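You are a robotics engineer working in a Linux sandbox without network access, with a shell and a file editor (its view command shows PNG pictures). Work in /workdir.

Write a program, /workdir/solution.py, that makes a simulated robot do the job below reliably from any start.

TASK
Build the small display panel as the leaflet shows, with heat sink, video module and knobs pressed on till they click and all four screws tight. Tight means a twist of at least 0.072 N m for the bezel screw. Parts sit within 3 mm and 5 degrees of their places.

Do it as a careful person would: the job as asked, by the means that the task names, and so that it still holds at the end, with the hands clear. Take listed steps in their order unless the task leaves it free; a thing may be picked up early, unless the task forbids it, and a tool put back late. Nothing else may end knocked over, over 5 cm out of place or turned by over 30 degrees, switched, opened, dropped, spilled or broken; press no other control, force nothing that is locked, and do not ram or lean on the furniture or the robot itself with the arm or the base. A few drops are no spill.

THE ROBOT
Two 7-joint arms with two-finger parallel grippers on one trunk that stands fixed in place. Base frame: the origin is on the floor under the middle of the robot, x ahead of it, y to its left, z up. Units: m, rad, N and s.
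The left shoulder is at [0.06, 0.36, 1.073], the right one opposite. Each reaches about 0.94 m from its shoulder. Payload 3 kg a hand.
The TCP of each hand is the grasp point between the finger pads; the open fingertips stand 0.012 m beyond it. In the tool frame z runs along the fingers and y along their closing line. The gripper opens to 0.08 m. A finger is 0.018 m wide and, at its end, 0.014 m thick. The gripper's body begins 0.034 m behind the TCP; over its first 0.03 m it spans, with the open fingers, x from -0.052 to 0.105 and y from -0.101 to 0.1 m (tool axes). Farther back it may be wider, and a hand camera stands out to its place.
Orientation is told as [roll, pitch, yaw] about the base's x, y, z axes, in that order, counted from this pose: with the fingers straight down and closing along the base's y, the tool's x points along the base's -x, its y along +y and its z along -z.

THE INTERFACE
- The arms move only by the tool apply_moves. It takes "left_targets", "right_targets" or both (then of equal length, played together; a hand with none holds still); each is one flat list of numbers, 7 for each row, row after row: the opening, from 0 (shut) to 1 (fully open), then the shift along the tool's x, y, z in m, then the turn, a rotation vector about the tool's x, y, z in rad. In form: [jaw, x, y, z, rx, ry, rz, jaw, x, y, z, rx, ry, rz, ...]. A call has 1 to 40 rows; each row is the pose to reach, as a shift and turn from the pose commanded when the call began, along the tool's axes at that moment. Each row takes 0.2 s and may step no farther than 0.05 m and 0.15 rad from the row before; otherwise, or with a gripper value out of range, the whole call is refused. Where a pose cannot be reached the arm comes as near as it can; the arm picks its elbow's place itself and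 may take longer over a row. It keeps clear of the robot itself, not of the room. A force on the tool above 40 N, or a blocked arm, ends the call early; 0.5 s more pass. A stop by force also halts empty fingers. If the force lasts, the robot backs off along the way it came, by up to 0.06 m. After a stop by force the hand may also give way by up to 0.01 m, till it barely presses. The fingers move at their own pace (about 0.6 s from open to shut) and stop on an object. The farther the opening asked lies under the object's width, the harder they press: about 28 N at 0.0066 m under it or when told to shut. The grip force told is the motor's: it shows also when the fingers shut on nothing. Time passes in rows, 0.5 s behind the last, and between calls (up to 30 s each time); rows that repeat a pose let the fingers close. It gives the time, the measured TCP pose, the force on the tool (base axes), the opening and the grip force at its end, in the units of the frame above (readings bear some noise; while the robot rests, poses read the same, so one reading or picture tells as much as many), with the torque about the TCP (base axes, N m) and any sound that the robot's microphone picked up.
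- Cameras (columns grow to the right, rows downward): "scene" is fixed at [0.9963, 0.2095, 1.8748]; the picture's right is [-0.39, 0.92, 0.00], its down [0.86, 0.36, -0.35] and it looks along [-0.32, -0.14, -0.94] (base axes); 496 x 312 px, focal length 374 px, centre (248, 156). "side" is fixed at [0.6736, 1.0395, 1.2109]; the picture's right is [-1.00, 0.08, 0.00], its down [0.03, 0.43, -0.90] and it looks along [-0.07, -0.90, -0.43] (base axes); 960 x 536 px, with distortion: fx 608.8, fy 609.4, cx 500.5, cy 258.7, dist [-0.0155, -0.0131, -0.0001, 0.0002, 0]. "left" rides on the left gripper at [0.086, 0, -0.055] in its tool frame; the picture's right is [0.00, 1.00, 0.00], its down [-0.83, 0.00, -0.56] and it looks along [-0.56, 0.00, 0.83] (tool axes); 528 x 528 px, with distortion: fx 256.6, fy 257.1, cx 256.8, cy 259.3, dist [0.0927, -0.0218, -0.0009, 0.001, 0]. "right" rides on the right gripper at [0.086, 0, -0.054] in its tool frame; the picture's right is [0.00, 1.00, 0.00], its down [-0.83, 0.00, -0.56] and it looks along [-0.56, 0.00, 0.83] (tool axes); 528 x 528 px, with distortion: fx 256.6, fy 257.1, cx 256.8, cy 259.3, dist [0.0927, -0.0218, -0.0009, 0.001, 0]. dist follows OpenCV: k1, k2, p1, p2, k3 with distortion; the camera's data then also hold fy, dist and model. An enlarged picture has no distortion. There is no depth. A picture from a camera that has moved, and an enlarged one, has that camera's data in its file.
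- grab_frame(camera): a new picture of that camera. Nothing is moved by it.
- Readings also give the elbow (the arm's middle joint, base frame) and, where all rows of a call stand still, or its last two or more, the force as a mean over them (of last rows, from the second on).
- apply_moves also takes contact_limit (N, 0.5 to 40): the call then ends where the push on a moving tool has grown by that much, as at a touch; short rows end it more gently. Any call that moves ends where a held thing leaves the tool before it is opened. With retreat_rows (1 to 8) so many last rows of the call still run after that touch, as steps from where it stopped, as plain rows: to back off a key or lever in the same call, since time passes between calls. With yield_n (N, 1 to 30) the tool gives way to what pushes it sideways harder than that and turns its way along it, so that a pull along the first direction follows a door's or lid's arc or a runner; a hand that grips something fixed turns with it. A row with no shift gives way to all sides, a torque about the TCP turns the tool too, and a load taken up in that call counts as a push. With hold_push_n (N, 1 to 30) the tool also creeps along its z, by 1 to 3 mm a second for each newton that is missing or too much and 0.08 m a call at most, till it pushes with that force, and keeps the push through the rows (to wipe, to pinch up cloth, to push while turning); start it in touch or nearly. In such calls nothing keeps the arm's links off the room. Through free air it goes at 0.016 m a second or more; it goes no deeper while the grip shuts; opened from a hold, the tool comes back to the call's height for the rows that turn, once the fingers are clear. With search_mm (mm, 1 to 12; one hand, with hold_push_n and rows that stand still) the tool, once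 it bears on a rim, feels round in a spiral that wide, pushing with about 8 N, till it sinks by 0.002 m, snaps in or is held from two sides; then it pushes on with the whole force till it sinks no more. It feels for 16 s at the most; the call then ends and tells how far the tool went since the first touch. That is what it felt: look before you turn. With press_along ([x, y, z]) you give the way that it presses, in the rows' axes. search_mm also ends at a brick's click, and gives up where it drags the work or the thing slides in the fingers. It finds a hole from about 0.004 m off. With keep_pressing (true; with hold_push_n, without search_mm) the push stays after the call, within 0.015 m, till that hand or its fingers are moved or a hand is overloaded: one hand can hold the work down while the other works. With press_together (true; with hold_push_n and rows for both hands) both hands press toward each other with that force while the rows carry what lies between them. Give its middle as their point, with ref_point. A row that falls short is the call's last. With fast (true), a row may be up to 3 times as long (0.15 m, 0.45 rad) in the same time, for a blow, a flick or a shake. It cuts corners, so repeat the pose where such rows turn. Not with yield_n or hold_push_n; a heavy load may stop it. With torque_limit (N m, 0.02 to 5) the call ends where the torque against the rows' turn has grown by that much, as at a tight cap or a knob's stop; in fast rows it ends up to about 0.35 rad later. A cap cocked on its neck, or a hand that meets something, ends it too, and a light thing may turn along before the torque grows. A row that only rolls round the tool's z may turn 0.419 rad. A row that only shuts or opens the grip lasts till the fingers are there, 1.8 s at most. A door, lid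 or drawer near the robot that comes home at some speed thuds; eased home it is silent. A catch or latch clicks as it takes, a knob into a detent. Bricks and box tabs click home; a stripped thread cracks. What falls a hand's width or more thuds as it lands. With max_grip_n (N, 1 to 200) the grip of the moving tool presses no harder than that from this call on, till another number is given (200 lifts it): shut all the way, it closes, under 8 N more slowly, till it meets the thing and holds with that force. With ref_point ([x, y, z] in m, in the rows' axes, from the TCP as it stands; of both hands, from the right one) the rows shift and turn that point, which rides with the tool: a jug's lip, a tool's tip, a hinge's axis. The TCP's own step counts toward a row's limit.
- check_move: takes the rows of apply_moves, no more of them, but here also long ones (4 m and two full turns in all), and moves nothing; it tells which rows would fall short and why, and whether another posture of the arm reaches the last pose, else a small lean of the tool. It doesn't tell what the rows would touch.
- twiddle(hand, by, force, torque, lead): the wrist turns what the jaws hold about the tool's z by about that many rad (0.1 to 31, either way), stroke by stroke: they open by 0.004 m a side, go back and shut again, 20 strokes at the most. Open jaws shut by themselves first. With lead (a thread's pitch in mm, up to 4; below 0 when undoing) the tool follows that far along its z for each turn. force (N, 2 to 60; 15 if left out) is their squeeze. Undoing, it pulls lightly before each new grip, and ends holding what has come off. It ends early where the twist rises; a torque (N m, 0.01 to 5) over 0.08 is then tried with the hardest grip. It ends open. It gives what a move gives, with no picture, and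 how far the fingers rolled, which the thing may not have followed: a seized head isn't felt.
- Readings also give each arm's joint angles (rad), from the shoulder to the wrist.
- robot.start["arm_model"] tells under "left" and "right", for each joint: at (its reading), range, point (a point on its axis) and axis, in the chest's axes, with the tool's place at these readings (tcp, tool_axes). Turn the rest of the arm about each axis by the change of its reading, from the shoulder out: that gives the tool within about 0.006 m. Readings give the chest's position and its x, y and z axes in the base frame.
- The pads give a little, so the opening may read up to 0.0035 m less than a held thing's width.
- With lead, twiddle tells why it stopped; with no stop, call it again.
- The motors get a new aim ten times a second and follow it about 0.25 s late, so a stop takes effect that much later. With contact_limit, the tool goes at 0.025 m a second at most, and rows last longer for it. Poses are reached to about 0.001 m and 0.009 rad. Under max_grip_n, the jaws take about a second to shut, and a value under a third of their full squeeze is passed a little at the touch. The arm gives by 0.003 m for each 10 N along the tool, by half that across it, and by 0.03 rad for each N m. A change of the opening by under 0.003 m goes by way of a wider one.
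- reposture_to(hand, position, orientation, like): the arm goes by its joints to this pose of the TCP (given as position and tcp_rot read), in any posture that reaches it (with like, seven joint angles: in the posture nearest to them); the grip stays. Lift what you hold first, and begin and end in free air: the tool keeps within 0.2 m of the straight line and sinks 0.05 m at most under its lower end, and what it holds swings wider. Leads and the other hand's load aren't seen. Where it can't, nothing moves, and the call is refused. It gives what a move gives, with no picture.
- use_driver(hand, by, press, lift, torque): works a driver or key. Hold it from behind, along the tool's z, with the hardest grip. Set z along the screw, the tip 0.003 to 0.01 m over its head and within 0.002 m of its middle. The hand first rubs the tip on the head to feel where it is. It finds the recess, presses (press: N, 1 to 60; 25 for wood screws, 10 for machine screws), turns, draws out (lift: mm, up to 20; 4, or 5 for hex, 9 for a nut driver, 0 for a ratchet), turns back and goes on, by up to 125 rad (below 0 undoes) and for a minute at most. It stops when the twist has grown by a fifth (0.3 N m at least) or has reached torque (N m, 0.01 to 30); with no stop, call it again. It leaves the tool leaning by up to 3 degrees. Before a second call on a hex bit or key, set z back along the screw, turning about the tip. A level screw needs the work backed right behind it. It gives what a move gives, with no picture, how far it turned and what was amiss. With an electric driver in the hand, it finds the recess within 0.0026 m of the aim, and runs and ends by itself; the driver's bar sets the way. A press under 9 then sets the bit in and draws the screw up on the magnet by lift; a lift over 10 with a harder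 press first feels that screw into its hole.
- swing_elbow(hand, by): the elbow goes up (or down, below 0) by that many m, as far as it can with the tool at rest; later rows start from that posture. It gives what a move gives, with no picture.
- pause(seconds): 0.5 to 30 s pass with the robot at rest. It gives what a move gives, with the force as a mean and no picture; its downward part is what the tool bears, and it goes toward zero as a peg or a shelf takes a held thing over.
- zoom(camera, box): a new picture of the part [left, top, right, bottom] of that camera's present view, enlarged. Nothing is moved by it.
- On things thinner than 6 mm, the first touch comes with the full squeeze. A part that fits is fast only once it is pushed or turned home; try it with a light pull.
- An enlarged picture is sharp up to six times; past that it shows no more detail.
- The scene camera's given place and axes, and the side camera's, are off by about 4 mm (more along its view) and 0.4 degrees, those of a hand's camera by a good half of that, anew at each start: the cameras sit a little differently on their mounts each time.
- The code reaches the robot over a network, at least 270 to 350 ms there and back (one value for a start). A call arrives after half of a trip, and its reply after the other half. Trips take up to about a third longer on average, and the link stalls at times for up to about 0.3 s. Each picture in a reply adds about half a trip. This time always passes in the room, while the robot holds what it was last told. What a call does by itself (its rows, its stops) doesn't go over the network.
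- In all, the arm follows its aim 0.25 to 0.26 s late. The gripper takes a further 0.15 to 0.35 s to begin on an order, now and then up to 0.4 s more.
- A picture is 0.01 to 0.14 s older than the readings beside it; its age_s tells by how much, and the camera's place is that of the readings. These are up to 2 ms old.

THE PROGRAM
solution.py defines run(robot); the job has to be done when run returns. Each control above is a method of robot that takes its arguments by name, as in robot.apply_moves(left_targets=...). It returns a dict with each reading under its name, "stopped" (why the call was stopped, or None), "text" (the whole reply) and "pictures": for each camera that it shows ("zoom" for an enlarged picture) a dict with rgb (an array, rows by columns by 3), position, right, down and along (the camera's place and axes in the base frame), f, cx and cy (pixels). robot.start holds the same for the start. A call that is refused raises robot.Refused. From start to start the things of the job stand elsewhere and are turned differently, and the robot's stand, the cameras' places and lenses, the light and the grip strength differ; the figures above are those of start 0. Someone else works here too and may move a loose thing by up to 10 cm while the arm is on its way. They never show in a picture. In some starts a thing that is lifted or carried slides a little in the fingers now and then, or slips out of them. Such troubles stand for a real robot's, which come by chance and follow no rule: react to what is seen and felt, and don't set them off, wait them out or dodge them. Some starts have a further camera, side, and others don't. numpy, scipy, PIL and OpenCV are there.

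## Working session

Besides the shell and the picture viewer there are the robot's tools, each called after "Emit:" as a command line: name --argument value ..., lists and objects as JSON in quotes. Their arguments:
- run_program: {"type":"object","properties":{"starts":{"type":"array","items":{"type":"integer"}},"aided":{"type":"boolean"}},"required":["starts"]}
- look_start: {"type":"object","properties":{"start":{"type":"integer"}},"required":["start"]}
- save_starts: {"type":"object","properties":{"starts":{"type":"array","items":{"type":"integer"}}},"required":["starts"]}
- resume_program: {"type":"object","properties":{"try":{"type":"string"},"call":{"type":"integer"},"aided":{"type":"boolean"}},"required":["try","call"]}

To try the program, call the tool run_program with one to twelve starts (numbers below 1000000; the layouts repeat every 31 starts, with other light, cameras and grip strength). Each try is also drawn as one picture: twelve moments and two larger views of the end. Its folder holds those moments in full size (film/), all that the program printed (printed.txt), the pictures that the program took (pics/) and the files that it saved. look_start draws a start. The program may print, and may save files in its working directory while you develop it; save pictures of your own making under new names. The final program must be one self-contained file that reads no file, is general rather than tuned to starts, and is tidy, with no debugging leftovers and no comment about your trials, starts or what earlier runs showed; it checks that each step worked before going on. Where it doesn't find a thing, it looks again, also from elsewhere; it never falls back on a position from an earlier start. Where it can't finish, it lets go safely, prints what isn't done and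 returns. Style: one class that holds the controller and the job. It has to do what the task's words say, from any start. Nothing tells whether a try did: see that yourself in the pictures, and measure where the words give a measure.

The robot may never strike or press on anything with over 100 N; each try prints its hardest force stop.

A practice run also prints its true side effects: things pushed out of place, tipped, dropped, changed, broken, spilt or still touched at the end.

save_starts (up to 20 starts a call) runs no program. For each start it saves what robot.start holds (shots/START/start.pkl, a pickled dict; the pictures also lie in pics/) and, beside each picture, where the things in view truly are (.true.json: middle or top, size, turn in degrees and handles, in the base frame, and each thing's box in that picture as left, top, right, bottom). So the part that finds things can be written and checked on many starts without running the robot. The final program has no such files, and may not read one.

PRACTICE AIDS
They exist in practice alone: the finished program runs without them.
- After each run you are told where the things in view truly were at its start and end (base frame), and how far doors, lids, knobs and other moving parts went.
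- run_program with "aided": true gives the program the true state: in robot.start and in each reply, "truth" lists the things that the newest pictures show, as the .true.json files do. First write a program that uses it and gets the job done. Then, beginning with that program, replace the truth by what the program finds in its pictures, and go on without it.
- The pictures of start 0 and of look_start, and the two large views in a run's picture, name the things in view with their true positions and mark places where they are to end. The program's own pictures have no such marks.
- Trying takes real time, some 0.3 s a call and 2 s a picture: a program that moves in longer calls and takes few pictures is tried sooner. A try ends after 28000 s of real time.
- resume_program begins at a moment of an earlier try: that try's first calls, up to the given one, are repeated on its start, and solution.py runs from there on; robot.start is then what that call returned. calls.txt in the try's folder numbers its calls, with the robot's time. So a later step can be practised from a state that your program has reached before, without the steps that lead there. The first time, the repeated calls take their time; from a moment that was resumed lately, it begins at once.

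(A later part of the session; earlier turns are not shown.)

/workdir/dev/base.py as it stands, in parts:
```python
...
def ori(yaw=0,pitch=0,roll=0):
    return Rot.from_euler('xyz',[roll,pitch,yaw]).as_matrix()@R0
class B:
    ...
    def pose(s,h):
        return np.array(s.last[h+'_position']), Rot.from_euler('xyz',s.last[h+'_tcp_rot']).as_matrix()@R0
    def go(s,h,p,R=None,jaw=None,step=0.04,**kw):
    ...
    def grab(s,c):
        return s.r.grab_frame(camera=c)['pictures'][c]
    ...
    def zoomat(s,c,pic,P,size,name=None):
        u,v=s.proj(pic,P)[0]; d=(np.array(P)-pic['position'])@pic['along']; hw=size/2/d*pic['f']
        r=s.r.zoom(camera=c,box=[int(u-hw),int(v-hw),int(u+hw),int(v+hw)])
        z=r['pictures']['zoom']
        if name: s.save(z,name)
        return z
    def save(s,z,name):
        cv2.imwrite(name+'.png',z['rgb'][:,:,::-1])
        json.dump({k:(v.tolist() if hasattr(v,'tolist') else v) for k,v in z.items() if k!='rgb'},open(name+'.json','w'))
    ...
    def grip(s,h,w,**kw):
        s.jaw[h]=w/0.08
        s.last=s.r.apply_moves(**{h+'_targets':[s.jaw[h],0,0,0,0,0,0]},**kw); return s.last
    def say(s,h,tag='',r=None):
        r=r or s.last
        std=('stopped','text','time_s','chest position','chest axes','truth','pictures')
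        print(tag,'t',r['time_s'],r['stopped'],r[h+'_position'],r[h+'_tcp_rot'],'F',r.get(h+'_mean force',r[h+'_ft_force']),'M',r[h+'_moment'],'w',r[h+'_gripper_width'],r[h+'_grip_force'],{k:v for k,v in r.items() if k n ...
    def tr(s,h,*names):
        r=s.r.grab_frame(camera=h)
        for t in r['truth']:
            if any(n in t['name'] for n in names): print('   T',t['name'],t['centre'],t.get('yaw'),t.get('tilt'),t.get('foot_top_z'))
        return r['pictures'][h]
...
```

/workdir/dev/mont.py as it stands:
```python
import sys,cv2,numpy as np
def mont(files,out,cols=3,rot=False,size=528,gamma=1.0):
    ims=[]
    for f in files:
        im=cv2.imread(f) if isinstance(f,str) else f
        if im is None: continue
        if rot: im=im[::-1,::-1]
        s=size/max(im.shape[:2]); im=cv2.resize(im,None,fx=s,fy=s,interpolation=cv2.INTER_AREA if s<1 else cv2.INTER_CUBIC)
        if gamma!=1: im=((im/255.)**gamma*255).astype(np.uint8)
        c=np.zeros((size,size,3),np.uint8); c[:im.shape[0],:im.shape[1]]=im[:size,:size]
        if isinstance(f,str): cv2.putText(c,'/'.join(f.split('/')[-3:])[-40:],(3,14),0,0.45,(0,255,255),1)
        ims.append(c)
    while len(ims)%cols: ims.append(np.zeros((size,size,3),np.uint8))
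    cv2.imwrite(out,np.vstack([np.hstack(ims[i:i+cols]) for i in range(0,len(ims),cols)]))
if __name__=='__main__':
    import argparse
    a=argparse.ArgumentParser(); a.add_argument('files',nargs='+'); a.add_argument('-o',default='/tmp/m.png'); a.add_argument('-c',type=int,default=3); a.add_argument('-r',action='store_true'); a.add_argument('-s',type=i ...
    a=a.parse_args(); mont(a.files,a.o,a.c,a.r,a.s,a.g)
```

Emit:
resume_program --try "007_start0" --call 103 --aided true

```text
start 0: the program ran to its end; ended at 431 s after 107 calls; force stops 0; side effects: none; picture: runs/009_start0/film.png
truly, at the start (base frame, m): main board middle [0.611, 0.381, 0.758], turned -98.0 degrees; round speaker middle [0.551, -0.069, 0.747], turned -165.0 degrees; display module middle [0.69, 0.371, 0.758], turned -98.0 degrees; panel bezel middle [0.83, 0.459, 0.762], turned -84.0 degrees; heat sink middle [0.561, -0.269, 0.752], turned -49.0 degrees; video module middle [0.631, -0.03, 0.747], turned -123.0 degrees; bezel screw middle [0.701, -0.425, 0.748], turned -65.0 degrees; bezel screw middle [0.557, 0.061, 0.748], turned 27.0 degrees; bezel screw middle [0.73, -0.394, 0.748], turned -153.0 degrees; bezel screw middle [0.554, -0.379, 0.748], turned 143.0 degrees; control knob middle [0.693, -0.285, 0.76], turned 97.0 degrees; control knob middle [0.628, -0.463, 0.749], turned -59.0 degrees; display rest middle [0.65, 0.376, 0.746], turned -98.0 degrees; small parts board middle [0.657, -0.224, 0.745], turned -83.0 degrees; panel housing middle [0.745, 0.09, 0.784], turned -90.0 degrees; electric cross screwdriver middle [0.864, -0.252, 0.899], turned -71.0 degrees
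truly, at the end (base frame, m): main board middle [0.611, 0.381, 0.758], turned -98.0 degrees; round speaker middle [0.551, -0.069, 0.747], turned -165.0 degrees; display module middle [0.69, 0.371, 0.758], turned -98.0 degrees; panel bezel middle [0.744, 0.09, 0.797], turned -90.0 degrees; heat sink middle [0.561, -0.269, 0.752], turned -49.0 degrees; video module middle [0.631, -0.03, 0.747], turned -123.0 degrees; bezel screw middle [0.701, -0.425, 0.748], turned -65.0 degrees; bezel screw middle [0.704, 0.199, 0.797], turned 6.0 degrees; bezel screw middle [0.73, -0.394, 0.748], turned -153.0 degrees; bezel screw middle [0.554, -0.379, 0.748], turned 143.0 degrees; control knob middle [0.693, -0.285, 0.76], turned 97.0 degrees; control knob middle [0.628, -0.463, 0.749], turned -59.0 degrees; panel housing middle [0.745, 0.09, 0.784], turned -90.0 degrees; display rest middle [0.65, 0.376, 0.746], turned -98.0 degrees; small parts board middle [0.657, -0.224, 0.745], turned -83.0 degrees; bezel rest middle [0.83, 0.459, 0.749], turned -84.0 degrees
truly, parts that move: way bar (green end pushed in: it drives in; red: o slides from -5 (shut) to 5 (open) mm: 5 at the start, 5 to 5 on the way, 5 at the end
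p t 286.1 None [0.7023, 0.1985, 0.8134] [0.0, 0.019, -1.937] F [0.7, 0.3, 0.7] M [0.0, 0.0, 0.0] w 0.0153 0.0 {}
grip t 287.6 None [0.7023, 0.1984, 0.8146] [0.0, 0.019, -1.937] F [-0.14, 0.17, 0.36] M [0.03, -0.02, 0.01] w 0.0074 28.1 {}
0.017
turn t 295.2 None [0.7023, 0.1983, 0.8146] [0.0, 0.019, -1.96] F [1.8, 0.8, 3.0] M [-0.02, 0.01, 0.06] w 0.0074 28.1 {}
0.013
turn t 303.1 None [0.702, 0.1983, 0.8146] [0.002, 0.021, -1.988] F [3.0, -1.1, 2.6] M [-0.03, 0.0, 0.03] w 0.0074 28.1 {}
0.045
turn t 310.8 None [0.7019, 0.1984, 0.8145] [-0.004, 0.016, -2.024] F [0.4, 0.4, 2.7] M [0.03, -0.01, 0.03] w 0.0074 28.1 {}
0.015
turn t 318.9 None [0.7019, 0.1984, 0.8145] [-0.002, 0.018, -2.051] F [-0.7, 0.6, 4.0] M [-0.02, -0.04, 0.01] w 0.0074 28.3 {}
0.027
{'name': 'bezel screw', 'centre': [0.702, 0.199, 0.797], 'size': [0.009, 0.009, 0.016], 'yaw': 13.0, 'tilt': 0, 'foot_top_z': [0.789, 0.805]}
turn t 327.5 None [0.702, 0.1982, 0.8144] [-0.011, 0.017, -2.176] F [-0.8, -0.2, 3.0] M [0.0, -0.01, 0.01] w 0.0071 28.2 {}
-0.007
turn t 335.6 None [0.7017, 0.1978, 0.8144] [-0.011, 0.018, -2.295] F [-1.5, 1.1, 3.8] M [-0.01, 0.0, -0.04] w 0.0074 27.8 {}
-0.022
turn t 343.5 None [0.702, 0.1982, 0.8144] [-0.009, 0.018, -2.414] F [-1.9, -1.4, 2.5] M [-0.01, -0.03, 0.01] w 0.0076 28.0 {}
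-0.022
{'name': 'bezel screw', 'centre': [0.703, 0.199, 0.797], 'size': [0.009, 0.009, 0.016], 'yaw': 13.0, 'tilt': 0, 'foot_top_z': [0.789, 0.805]}
turn t 351.8 None [0.7022, 0.1981, 0.8144] [-0.01, 0.012, -2.533] F [0.0, 0.1, -0.3] M [-0.01, 0.01, 0.09] w 0.0075 28.1 {}
0.02
turn t 359.8 None [0.7021, 0.1982, 0.8144] [-0.01, 0.014, -2.651] F [-0.7, 0.1, 0.2] M [0.05, 0.01, 0.0] w 0.0076 28.0 {}
0.02
turn t 367.6 None [0.7022, 0.1983, 0.8144] [-0.019, 0.014, -2.773] F [0.2, 0.5, 0.1] M [0.05, 0.02, -0.05] w 0.0076 28.0 {}
0.005
{'name': 'bezel screw', 'centre': [0.703, 0.199, 0.797], 'size': [0.009, 0.009, 0.016], 'yaw': 11.0, 'tilt': 0, 'foot_top_z': [0.789, 0.805]}
tw t 392.0 None [0.7029, 0.1994, 0.8144] [-0.016, -0.011, 2.601] F [0.17, -0.08, -0.1] M [0.01, -0.01, 0.0] w 0.014 0.1 {'fingers rolled': 3.002, 'strokes': 2}
{'name': 'bezel screw', 'centre': [0.704, 0.199, 0.797], 'size': [0.009, 0.009, 0.016], 'yaw': 6.0, 'tilt': 0, 'foot_top_z': [0.789, 0.805]}
0 [0.5611, 0.1704, 0.7525] [-0.1, 0.3, 0.6]
-0.25 [0.56, 0.1688, 0.7543] [-0.1, -0.3, 0.3]
-0.45 [0.5592, 0.1704, 0.7551] [0.4, -0.2, 0.3]
0.3 [0.5602, 0.1695, 0.7544] [0.4, -0.9, 0.0]
0.6 [0.5597, 0.1693, 0.7551] [0.5, 0.1, -0.2]
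```

```bash
cd /workdir; cut -c1-250 runs/009*/printed.txt | head -18
```

```text
touch t 284.9 stopped in row 3 (left hand): the force on the tool changed by as much as was asked; the commanded pose now lies on the row's line, as far along as the tool got [0.7023, 0.1985, 0.8134] [0.0, 0.019, -1.937] F [-0.6, 0.4, -0.7] M [0.0, 0
up t 286.1 None [0.7023, 0.1985, 0.8134] [0.0, 0.019, -1.937] F [0.7, 0.3, 0.7] M [0.0, 0.0, 0.0] w 0.0153 0.0 {}
grip t 287.6 None [0.7023, 0.1984, 0.8146] [0.0, 0.019, -1.937] F [-0.14, 0.17, 0.36] M [0.03, -0.02, 0.01] w 0.0074 28.1 {}
0.017
turn t 295.2 None [0.7023, 0.1983, 0.8146] [0.0, 0.019, -1.96] F [1.8, 0.8, 3.0] M [-0.02, 0.01, 0.06] w 0.0074 28.1 {}
0.013
turn t 303.1 None [0.702, 0.1983, 0.8146] [0.002, 0.021, -1.988] F [3.0, -1.1, 2.6] M [-0.03, 0.0, 0.03] w 0.0074 28.1 {}
0.045
turn t 310.8 None [0.7019, 0.1984, 0.8145] [-0.004, 0.016, -2.024] F [0.4, 0.4, 2.7] M [0.03, -0.01, 0.03] w 0.0074 28.1 {}
0.015
turn t 318.9 None [0.7019, 0.1984, 0.8145] [-0.002, 0.018, -2.051] F [-0.7, 0.6, 4.0] M [-0.02, -0.04, 0.01] w 0.0074 28.3 {}
0.027
{'name': 'bezel screw', 'centre': [0.702, 0.199, 0.797], 'size': [0.009, 0.009, 0.016], 'yaw': 13.0, 'tilt': 0, 'foot_top_z': [0.789, 0.805]}
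turn t 327.5 None [0.702, 0.1982, 0.8144] [-0.011, 0.017, -2.176] F [-0.8, -0.2, 3.0] M [0.0, -0.01, 0.01] w 0.0071 28.2 {}
-0.007
turn t 335.6 None [0.7017, 0.1978, 0.8144] [-0.011, 0.018, -2.295] F [-1.5, 1.1, 3.8] M [-0.01, 0.0, -0.04] w 0.0074 27.8 {}
-0.022
turn t 343.5 None [0.702, 0.1982, 0.8144] [-0.009, 0.018, -2.414] F [-1.9, -1.4, 2.5] M [-0.01, -0.03, 0.01] w 0.0076 28.0 {}
```

```bash
cd /workdir; sed -n 90,98p runs/007*/calls.txt
cat dev/base.py > solution.py; cat >> solution.py <<'EOF'
def run(robot):
    b=B(robot); h='left'
    b.grip(h,0.016); p,R=b.pose(h); b.go(h,p+[0,0,0.05],step=0.02); b.tr(h,'bezel screw')
    b.go(h,[0.66,0.42,0.92],ori(-1.4,-0.6))
    h='right'
    R=ori(np.radians(19),-0.42); D=np.array([0.864,-0.252,0.945])
    b.go(h,D-R[:,2]*0.08,R,jaw=0.9); b.go(h,D-R[:,2]*0.04,R); b.go(h,D,R,step=0.01,contact_limit=5); b.say(h,'at')
    b.grip(h,0); b.say(h,'grip'); b.save(b.tr(h,'electric'),'d0')
    p,R=b.pose(h); b.go(h,p+[0,0,0.1],step=0.01); b.say(h,'up'); b.save(b.tr(h,'electric'),'d1')
    b.last=robot.pause(seconds=2); b.say(h,'weight')
    R=ori(0.7,-0.42); b.go(h,[0.7022,0.199,1.02],R); b.last=robot.pause(seconds=0.5); b.say(h,'over')
    pic=b.tr(h,'electric'); b.save(pic,'d2'); b.zoomat(h,pic,[0.7022,0.199,0.82],0.06,'d3')
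    pic=b.grab('left'); b.save(pic,'d4'); b.zoomat('left',pic,[0.7022,0.199,0.82],0.06,'d5')
EOF
```

```text
90 141.6 s apply_moves
91 143.5 s apply_moves
92 145.5 s apply_moves
93 147.4 s apply_moves
94 147.8 s zoom
95 150.4 s apply_moves
96 150.8 s zoom
97 151.4 s grab_frame
98 213.5 s twiddle
```

Emit:
resume_program --try "007_start0" --call 97 --aided true

```text
start 0: the program ran to its end; ended at 181 s after 18 calls; force stops 0; side effects: dp drivers power is still touched; picture: runs/010_start0/film.png
truly, at the start (base frame, m): main board middle [0.611, 0.381, 0.758], turned -98.0 degrees; round speaker middle [0.551, -0.069, 0.747], turned -165.0 degrees; display module middle [0.69, 0.371, 0.758], turned -98.0 degrees; panel bezel middle [0.83, 0.459, 0.762], turned -84.0 degrees; heat sink middle [0.561, -0.269, 0.752], turned -49.0 degrees; video module middle [0.631, -0.03, 0.747], turned -123.0 degrees; bezel screw middle [0.701, -0.425, 0.748], turned -65.0 degrees; bezel screw middle [0.557, 0.061, 0.748], turned 27.0 degrees; bezel screw middle [0.73, -0.394, 0.748], turned -153.0 degrees; bezel screw middle [0.554, -0.379, 0.748], turned 143.0 degrees; control knob middle [0.693, -0.285, 0.76], turned 97.0 degrees; control knob middle [0.628, -0.463, 0.749], turned -59.0 degrees; display rest middle [0.65, 0.376, 0.746], turned -98.0 degrees; small parts board middle [0.657, -0.224, 0.745], turned -83.0 degrees; panel housing middle [0.745, 0.09, 0.784], turned -90.0 degrees; electric cross screwdriver middle [0.864, -0.252, 0.899], turned -71.0 degrees
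truly, at the end (base frame, m): main board middle [0.611, 0.381, 0.758], turned -98.0 degrees; round speaker middle [0.551, -0.069, 0.747], turned -165.0 degrees; display module middle [0.69, 0.371, 0.758], turned -98.0 degrees; panel bezel middle [0.744, 0.09, 0.797], turned -90.0 degrees; heat sink middle [0.561, -0.269, 0.752], turned -49.0 degrees; video module middle [0.631, -0.03, 0.747], turned -123.0 degrees; bezel screw middle [0.703, 0.199, 0.801], turned 26.0 degrees; control knob middle [0.693, -0.285, 0.76], turned 97.0 degrees; control knob middle [0.628, -0.463, 0.749], turned -59.0 degrees; electric cross screwdriver middle [0.702, 0.2, 0.974], turned -50.0 degrees; way bar (green end pushed in: it drives in; red: o middle [0.699, 0.197, 0.923], slid to 0.005 (shut -0.005, open 0.005); electric cross screwdriver shaft middle [0.703, 0.201, 0.87], turned to 0.0 degrees (shut 0.0, open 360.0); display rest middle [0.65, 0.376, 0.746], turned -98.0 degrees; bezel rest middle [0.83, 0.459, 0.749], turned -84.0 degrees; panel housing middle [0.745, 0.09, 0.784], turned -90.0 degrees; leaflet middle [0.995, 0.086, 0.873], turned -104.0 degrees
truly, parts that move: way bar (green end pushed in: it drives in; red: o slides from -5 (shut) to 5 (open) mm: 5 at the start, 5 to 5 on the way, 5 at the end; electric cross screwdriver shaft turns from 0 (shut) to 360 (open) degrees: 0 at the start, 0 to 0 on the way, 0 at the end
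   T bezel screw [0.701, -0.425, 0.748] -65.0 0 [0.74, 0.756]
   T bezel screw [0.703, 0.199, 0.801] 26.0 0 [0.793, 0.809]
   T bezel screw [0.73, -0.394, 0.748] -153.0 0 [0.74, 0.756]
   T bezel screw [0.554, -0.379, 0.748] 143.0 0 [0.74, 0.756]
at t 164.6 None [0.8656, -0.2515, 0.945] [-0.005, -0.42, 0.334] F [-0.9, -0.4, -0.4] M [0.01, 0.0, 0.01] w 0.0719 0.1 {}
grip t 166.6 None [0.8654, -0.2514, 0.945] [-0.005, -0.42, 0.334] F [0.13, 0.15, -0.24] M [0.02, -0.03, -0.04] w 0.0421 27.7 {}
   T electric cross screwdriver [0.864, -0.252, 0.899] -71.0 0 [0.832, 0.966]
   T electric cross screwdriver shaft [0.864, -0.252, 0.795] None None None
up t 170.1 None [0.8643, -0.2519, 1.0449] [-0.005, -0.42, 0.334] F [-0.1, -0.5, -3.2] M [0.0, -0.01, -0.04] w 0.0421 27.8 {}
   T electric cross screwdriver [0.863, -0.252, 0.999] -71.0 0 [0.931, 1.066]
   T electric cross screwdriver shaft [0.864, -0.252, 0.895] None None None
weight t 173.7 None [0.8644, -0.2519, 1.0447] [-0.005, -0.42, 0.334] F [-0.08, 0.01, -3.16] M [0.0, 0.0, -0.04] w 0.0421 27.6 {}
over t 178.4 None [0.7042, 0.2009, 1.0198] [0.002, -0.419, 0.698] F [-0.05, 0.19, -3.4] M [0.0, 0.0, 0.07] w 0.0421 28.5 {}
   T electric cross screwdriver [0.702, 0.2, 0.974] -50.0 0 [0.906, 1.041]
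   T electric cross screwdriver shaft [0.703, 0.201, 0.87] None None None
```

```bash
cd /workdir; cd runs/010*; tail -1 calls.txt; python3 ../../dev/mont.py d?.png -r -g 0.8 -c 3 -s 480 -o /tmp/m1.png
```

```text
115 180.6 s zoom
```

View /tmp/m1.png

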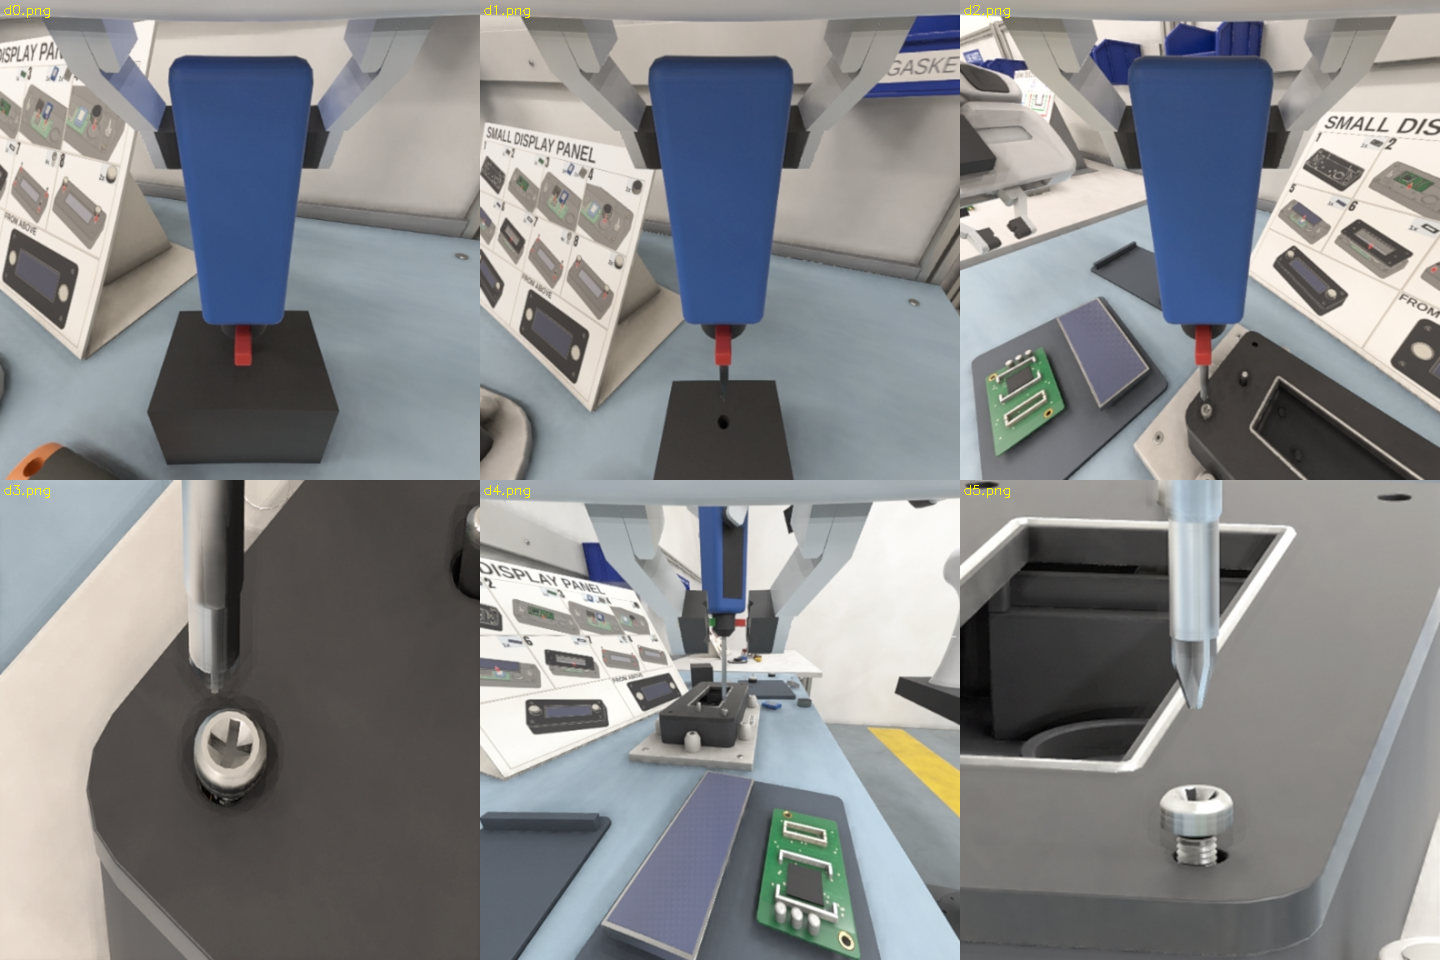

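```bash
cd /workdir && ls && cat dev/base.py && ls runs dev
```

```text
dev
pics
runs
shots
solution.py
start0
import numpy as np, cv2, json, pickle
from scipy.spatial.transform import Rotation as Rot
R0=np.diag([-1.,1,-1])
def ori(yaw=0,pitch=0,roll=0):
    return Rot.from_euler('xyz',[roll,pitch,yaw]).as_matrix()@R0
class B:
    def __init__(s,robot):
        s.r=robot; s.last=robot.start; s.jaw={h:min(1,robot.start[h+'_gripper_width']/0.08) for h in('left','right')}; s.n=0
        s.truth=robot.start.get('truth')
    def pose(s,h):
        return np.array(s.last[h+'_position']), Rot.from_euler('xyz',s.last[h+'_tcp_rot']).as_matrix()@R0
    def go(s,h,p,R=None,jaw=None,step=0.04,**kw):
        p0,Ra=s.pose(h)
        if R is None:R=Ra
        if jaw is not None:s.jaw[h]=jaw
        d=Ra.T@(np.array(p)-p0); w=Rot.from_matrix(Ra.T@R).as_rotvec()
        n=int(max(1,np.ceil(np.linalg.norm(d)/step),np.ceil(np.linalg.norm(w)/0.13)))
        rows=[]
        for i in range(1,n+1): rows+=[s.jaw[h],*(d*i/n),*(w*i/n)]
        s.last=s.r.apply_moves(**{h+'_targets':[float(x) for x in rows]},**kw)
        if s.last['stopped']:print('stopped',s.last['stopped'])
        return s.last
    def grab(s,c):
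        return s.r.grab_frame(camera=c)['pictures'][c]
    def proj(s,pic,P):
        P=np.atleast_2d(P)-pic['position']
        x=P@pic['right']/(P@pic['along']);y=P@pic['down']/(P@pic['along'])
        if 'dist' in pic:
            k1,k2,p1,p2,k3=pic['dist'];r2=x*x+y*y;k=1+k1*r2+k2*r2*r2+k3*r2**3
            x,y=x*k+2*p1*x*y+p2*(r2+2*x*x),y*k+p1*(r2+2*y*y)+2*p2*x*y
        return np.stack([x*pic['f']+pic['cx'],y*pic.get('fy',pic['f'])+pic['cy']],1)
    def zoomat(s,c,pic,P,size,name=None):
        u,v=s.proj(pic,P)[0]; d=(np.array(P)-pic['position'])@pic['along']; hw=size/2/d*pic['f']
        r=s.r.zoom(camera=c,box=[int(u-hw),int(v-hw),int(u+hw),int(v+hw)])
        z=r['pictures']['zoom']
        if name: s.save(z,name)
        return z
    def save(s,z,name):
        cv2.imwrite(name+'.png',z['rgb'][:,:,::-1])
        json.dump({k:(v.tolist() if hasattr(v,'tolist') else v) for k,v in z.items() if k!='rgb'},open(name+'.json','w'))
    def camto(s,h,C,R,**kw):
        return s.go(h,np.array(C)-R@np.array([0.086,0,-0.054]),R,**kw)
    def view(s,h,T,dist,yaw,pitch,off=0.0,roll=0):
        R=ori(yaw,pitch,roll); a=0.597-off
        ax=R@np.array([-np.sin(a),0,np.cos(a)])
        return s.camto(h,np.array(T)-ax*dist,R)
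    def chk(s,h,p,R):
        p0,Ra=s.pose(h)
        d=Ra.T@(np.array(p)-p0); w=Rot.from_matrix(Ra.T@R).as_rotvec()
        return s.r.check_move(**{h+'_targets':[1.0]+[float(x) for x in (*d,*w)]})['text']
    def fine(s,h,p,R,n=3,show=False):
        for i in range(n):
            s.go(h,p,R); q,Q=s.pose(h)
            e=(q-p)*1e3; a=Rot.from_matrix(Q@R.T).as_rotvec()*1e3
            if show: print('  err',e.round(2),a.round(0))
            if np.abs(e).max()<0.2 and np.abs(a).max()<2.5:break
    def grip(s,h,w,**kw):
        s.jaw[h]=w/0.08
        s.last=s.r.apply_moves(**{h+'_targets':[s.jaw[h],0,0,0,0,0,0]},**kw); return s.last
    def say(s,h,tag='',r=None):
        r=r or s.last
        std=('stopped','text','time_s','chest position','chest axes','truth','pictures')
        print(tag,'t',r['time_s'],r['stopped'],r[h+'_position'],r[h+'_tcp_rot'],'F',r.get(h+'_mean force',r[h+'_ft_force']),'M',r[h+'_moment'],'w',r[h+'_gripper_width'],r[h+'_grip_force'],{k:v for k,v in r.items() if k not in std and not k.startswith(('left_','right_')) and 'joints allow' not in k})
    def tr(s,h,*names):
        r=s.r.grab_frame(camera=h)
        for t in r['truth']:
            if any(n in t['name'] for n in names): print('   T',t['name'],t['centre'],t.get('yaw'),t.get('tilt'),t.get('foot_top_z'))
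        return r['pictures'][h]
    def tip(s,h,name,w=60):
        s.save(s.r.zoom(camera=h,box=[257-w,355-w,257+w,355+w])['pictures']['zoom'],name)
    def path(s,h,poses,**kw):
        p0,Ra=s.pose(h); rows=[]
        for p,R in poses:
            rows+=[s.jaw[h],*(Ra.T@(np.array(p)-p0)),*Rot.from_matrix(Ra.T@R).as_rotvec()]
        s.last=s.r.apply_moves(**{h+'_targets':[float(x) for x in rows]},**kw); return s.last
    def err(s,h,p,R,tag=''):
        q,Q=s.pose(h); e=(q-p)*1e3; a=Rot.from_matrix(Q@R.T).as_rotvec()*1e3
        print('  err',tag,e.round(2),a.round(0)); return e,a
    def settle(s,h,p,R,n=3,mode=1):
        p=np.array(p)
        for i in range(n):
            Rq=Rot.from_rotvec([0.025,0.0,0.015]).as_matrix()@R if mode else R
            s.path(h,[(p+[0,0.004,0.010],Rq),(p+[0,0.004,0.010],Rq),(p+[0,0,0.01],R),(p+[0,0,0.005],R),(p,R)])
            e,a=s.err(h,p,R)
            if np.abs(e).max()<0.15 and np.abs(a).max()<2.5:break
dev:
ba.py
base.py
cal0.npy
cal0.py
mont.py
truth.py
vis.py

runs:
002_start0
003_start0
004_start0
005_start0
006_start0
007_start0
008_start0
009_start0
010_start0
```

```bash
cd /workdir && tail -n +$(($(wc -l < dev/base.py)+1)) solution.py; cat dev/vis.py; tail -5 runs/010_start0/calls.txt
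```

```text
def run(robot):
    b=B(robot); h='left'
    b.grip(h,0.016); p,R=b.pose(h); b.go(h,p+[0,0,0.05],step=0.02); b.tr(h,'bezel screw')
    b.go(h,[0.66,0.42,0.92],ori(-1.4,-0.6))
    h='right'
    R=ori(np.radians(19),-0.42); D=np.array([0.864,-0.252,0.945])
    b.go(h,D-R[:,2]*0.08,R,jaw=0.9); b.go(h,D-R[:,2]*0.04,R); b.go(h,D,R,step=0.01,contact_limit=5); b.say(h,'at')
    b.grip(h,0); b.say(h,'grip'); b.save(b.tr(h,'electric'),'d0')
    p,R=b.pose(h); b.go(h,p+[0,0,0.1],step=0.01); b.say(h,'up'); b.save(b.tr(h,'electric'),'d1')
    b.last=robot.pause(seconds=2); b.say(h,'weight')
    R=ori(0.7,-0.42); b.go(h,[0.7022,0.199,1.02],R); b.last=robot.pause(seconds=0.5); b.say(h,'over')
    pic=b.tr(h,'electric'); b.save(pic,'d2'); b.zoomat(h,pic,[0.7022,0.199,0.82],0.06,'d3')
    pic=b.grab('left'); b.save(pic,'d4'); b.zoomat('left',pic,[0.7022,0.199,0.82],0.06,'d5')
import numpy as np, cv2, json
from scipy.spatial.transform import Rotation as Rot
from scipy.optimize import least_squares
from scipy import ndimage as ndi
np.set_printoptions(precision=4,suppress=True,linewidth=200)
class V:
    def __init__(s,name,corr=np.zeros(6)):
        d=json.load(open(name+'.json')); d['cx']-=.5; d['cy']-=.5; s.img=cv2.imread(name+'.png')[:,:,::-1].copy()
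        M=np.array([d['right'],d['down'],d['along']]).T; u,_,vt=np.linalg.svd(M); s.R0=u@vt; s.C0=np.array(d['position'])
        s.f=d['f'];s.c=np.array([d['cx'],d['cy']]); s.d=d
        if 'dist' in d:
            K=np.array([[d['f'],0,d['cx']],[0,d['fy'],d['cy']],[0,0,1]]);K2=K.copy();K2[1,1]=d['f']
            s.img=cv2.undistort(s.img,K,np.array(d['dist']),None,K2)
        s.set(corr)
    def set(s,corr):
        s.R=s.R0@Rot.from_rotvec(corr[3:6]).as_matrix(); s.C=s.C0+s.R0@corr[:3]; s.k=1+(corr[6] if len(corr)>6 else 0)
        return s
    def proj(s,P):
        q=(np.atleast_2d(P)-s.C)@s.R; return q[:,:2]/q[:,2:]*s.f*s.k+s.c
    def ray(s,uv):
        uv=np.atleast_2d(uv); d=np.c_[(uv-s.c)/s.f/s.k,np.ones(len(uv))]@s.R.T; return d/np.linalg.norm(d,axis=1)[:,None]
    def onz(s,uv,z):
        d=s.ray(uv); return s.C+d*((z-s.C[2])/d[:,2])[:,None]
    def ortho(s,c,z,size,res,yaw=0):
        n=(int(size[0]/res),int(size[1]/res))
        a,b=np.meshgrid((np.arange(n[0])-(n[0]-1)/2)*res,-(np.arange(n[1])-(n[1]-1)/2)*res)
        P=np.stack([c[0]+a*np.cos(yaw)-b*np.sin(yaw),c[1]+a*np.sin(yaw)+b*np.cos(yaw),np.full_like(a,z)],-1)
        uv=s.proj(P.reshape(-1,3)).reshape(n[1],n[0],2).astype(np.float32)
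        return cv2.remap(s.img,uv,None,cv2.INTER_CUBIC)
def tri(vs,uvs):
    A=np.zeros((3,3));b=np.zeros(3)
    for v,uv in zip(vs,uvs):
        d=v.ray(uv)[0];M=np.eye(3)-np.outer(d,d);A+=M;b+=M@v.C
    return np.linalg.solve(A,b)
def circle(v,c,z,r,chan,sign,rng=0.0012,it=3):
    c=np.array(c[:2],float)
    th=np.linspace(0,2*np.pi,72,endpoint=False);u=np.c_[np.cos(th),np.sin(th)]
    for _ in range(it):
        rr=r+np.linspace(-rng,rng,61)
        P=c+u[:,None]*rr[None,:,None]; P=np.concatenate([P,np.full(P.shape[:2]+(1,),z)],2)
        uv=v.proj(P.reshape(-1,3)); pr=ndi.map_coordinates(chan,[uv[:,1],uv[:,0]],order=3).reshape(72,61)
        g=sign*ndi.gaussian_filter1d(pr,3,axis=1,order=1); e=rr[g.argmax(1)]
        x=least_squares(lambda x:(u@x[:2]+x[2]-e)*1e3,[0,0,r],loss='cauchy',f_scale=0.1).x
        c=c+x[:2]; r=x[2]
    return c,r
def grid(im,res,step=0.01,gamma=0.6):
    im=np.ascontiguousarray(((im/255.)**gamma*255).astype(np.uint8)[:,:,::-1]); h,w=im.shape[:2]; o=im.copy()
    for k in range(-20,21):
        x=int(round((w-1)/2+k*step/res)); y=int(round((h-1)/2-k*step/res))
        cv2.line(o,(x,0),(x,h),(0,0,255),1); cv2.line(o,(0,y),(w,y),(0,0,255),1)
    im=cv2.addWeighted(im,0.75,o,0.25,0)
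    for k in range(-20,21):
        x=int(round((w-1)/2+k*step/res)); y=int(round((h-1)/2-k*step/res))
        cv2.putText(im,str(int(round(k*step*1000))),(x,12),0,0.35,(0,255,255),1); cv2.putText(im,str(int(round(k*step*1000))),(0,y),0,0.35,(0,255,255),1)
    return im
def sweep(vs,c,zs,size=0.008,res=0.0001):
    out=[]
    for z in zs:
        ims=[v.ortho(c,z,(size,size),res).astype(float).mean(2) for v in vs]
        ims=[ndi.gaussian_gradient_magnitude(i,2) for i in ims]
        ims=[(i-i.mean())/(i.std()+1e-6) for i in ims]
        out.append((np.mean(ims,0)**2).mean())
    return zs[int(np.argmax(out))],max(out)
def seg(a,b,n_out,w,n=14,m=0.08):
    a=np.array(a,float);b=np.array(b,float);t=np.linspace(m,1-m,n)[:,None]
    return np.c_[a+(b-a)*t,np.tile((b-a)/np.linalg.norm(b-a),(n,1)),np.tile(n_out,(n,1)),np.tile(w,(n,1))]
def circ(x,y,z,r,w,n=36,a0=0,a1=2*np.pi):
    t=np.linspace(a0,a1,n,endpoint=False);c,s=np.cos(t),np.sin(t);o=0*t
    return np.c_[x+r*c,y+r*s,z+o,-s,c,o,c,s,o,np.tile(w,(n,1))]
def rect(x,y,z,a,b,w,n=14,m=0.08):
    return np.vstack([seg([x+a,y-b,z],[x+a,y+b,z],[1,0,0],w,n,m),seg([x-a,y-b,z],[x-a,y+b,z],[-1,0,0],w,n,m),seg([x-a,y+b,z],[x+a,y+b,z],[0,1,0],w,n,m),seg([x-a,y-b,z],[x+a,y-b,z],[0,-1,0],w,n,m)])
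LIGHT=np.array([-1,-1,-1])/3; DARK=-LIGHT; GOLD=np.array([-1,0,1.]); GREEN=np.array([.5,-1,.5]); BLUE=-GOLD
def pfit(vs,model,x0,ranges=(8,5,3,3),draw=None):
    """model(x)->(M in mm, (cx,cy,yaw))"""
    x=np.array(x0,float)
    def world(x):
        M,(cx,cy,yaw)=model(x); R=Rot.from_euler('z',yaw).as_matrix()
        return (M[:,:3]@R.T+[cx,cy,0])/1e3,M[:,3:6]@R.T,M[:,6:9]@R.T,M[:,9:]
    for L in ranges:
        P,T,N,Wt=world(x); ob=[]
        for v in vs:
            uv=v.proj(P);t=v.proj(P+T*1e-4)-uv;t/=np.linalg.norm(t,axis=1)[:,None];n=t[:,::-1]*[1,-1]
            n*=np.sign((n*(v.proj(P+N*1e-4)-uv)).sum(1))[:,None]
            s=np.arange(-L-3,L+3.01,0.1);q=(uv[:,None]+n[:,None]*s[None,:,None]).astype(np.float32)
            pr=cv2.remap(v.img.astype(np.float32),q,None,cv2.INTER_CUBIC,borderMode=cv2.BORDER_REPLICATE)
            d=ndi.gaussian_filter1d(pr,8,axis=1,order=1)*10
            g=np.where(np.abs(Wt).sum(1)[:,None]>0,(d*Wt[:,None]).sum(2),np.linalg.norm(d,axis=2))*(np.abs(s)<=L)
            k=g.argmax(1); ob.append((uv+n*s[k][:,None],n,(g.max(1)>1.5)*1.0))
        def res(y):
            P=world(y)[0]; return np.concatenate([((v.proj(P)-o[0])*o[1]).sum(1)*o[2] for v,o in zip(vs,ob)]+[(y-x)*1e-2])
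        r=least_squares(res,x,loss='cauchy',f_scale=L/6); x=r.x
    if draw is not None:
        for v in vs:
            im=cv2.resize(v.img[:,:,::-1],None,fx=2,fy=2)
            for p in v.proj(world(x)[0]): cv2.circle(im,tuple(int(round(a*2+.5)) for a in p),2,(0,0,255),-1)
            draw.append(im)
    return x,np.median(np.abs(r.fun)).round(2)
111 178.4 s pause
112 178.9 s grab_frame
113 179.5 s zoom
114 180.0 s grab_frame
115 180.6 s zoom
```

```bash
cd /workdir && cat dev/base.py > solution.py && cat >> solution.py <<'EOF'
def run(robot):
    b=B(robot); h='right'; b.last=robot.pause(seconds=0.5); b.jaw['right']=0; b.say(h,'start')
    pic=b.tr(h,'electric','bezel screw')
    p,R=b.pose(h)
    b.go(h,p+[0,-0.0015,0.003],R); b.go(h,p+[0,-0.0015,0.0],R);  b.say(h,'shift')
    pl=b.grab('left'); b.zoomat('left',pl,[0.7022,0.199,0.815],0.05,'e0')
    p,R=b.pose(h)
    b.go(h,p+[0,0,-0.02],R,step=0.002,contact_limit=3); b.say(h,'touch'); print(b.last['text'])
    b.zoomat('left',pl,[0.7022,0.199,0.815],0.05,'e1')
    b.tr(h,'electric','bezel screw')
    p,R=b.pose(h)
    down=(R.T@[0,0,-1]).tolist()
    for i in range(3):
        b.last=robot.apply_moves(right_targets=[0,0,0,0,0,0,0]*10,hold_push_n=12,press_along=down); b.say(h,'push'); print(b.last['text'][:900])
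        b.zoomat('left',pl,[0.7022,0.199,0.815],0.05,'e%d'%(i+2))
        b.tr(h,'electric','bezel screw')
    p,R=b.pose(h); b.go(h,p+[0,0,0.02],R,step=0.005); b.say(h,'up')
    b.zoomat('left',pl,[0.7022,0.199,0.815],0.05,'e5')
    b.tr(h,'electric','bezel screw')
EOF
sed -i "s/s.jaw={h:min(1,robot.start\[h+'_gripper_width'\]\/0.08) for h in('left','right')}; s.n=0/s.n=0\n        if 'left_position' not in s.last: s.last=robot.pause(seconds=0.5)\n        s.jaw={h:min(1,s.last[h+'_gripper_width']\/0.08) for h in('left','right')}/" solution.py dev/base.py; head -14 solution.py
```

```text
import numpy as np, cv2, json, pickle
from scipy.spatial.transform import Rotation as Rot
R0=np.diag([-1.,1,-1])
def ori(yaw=0,pitch=0,roll=0):
    return Rot.from_euler('xyz',[roll,pitch,yaw]).as_matrix()@R0
class B:
    def __init__(s,robot):
        s.r=robot; s.last=robot.start; s.n=0
        if 'left_position' not in s.last: s.last=robot.pause(seconds=0.5)
        s.jaw={h:min(1,s.last[h+'_gripper_width']/0.08) for h in('left','right')}
        s.truth=robot.start.get('truth')
    def pose(s,h):
        return np.array(s.last[h+'_position']), Rot.from_euler('xyz',s.last[h+'_tcp_rot']).as_matrix()@R0
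    def go(s,h,p,R=None,jaw=None,step=0.04,**kw):
```

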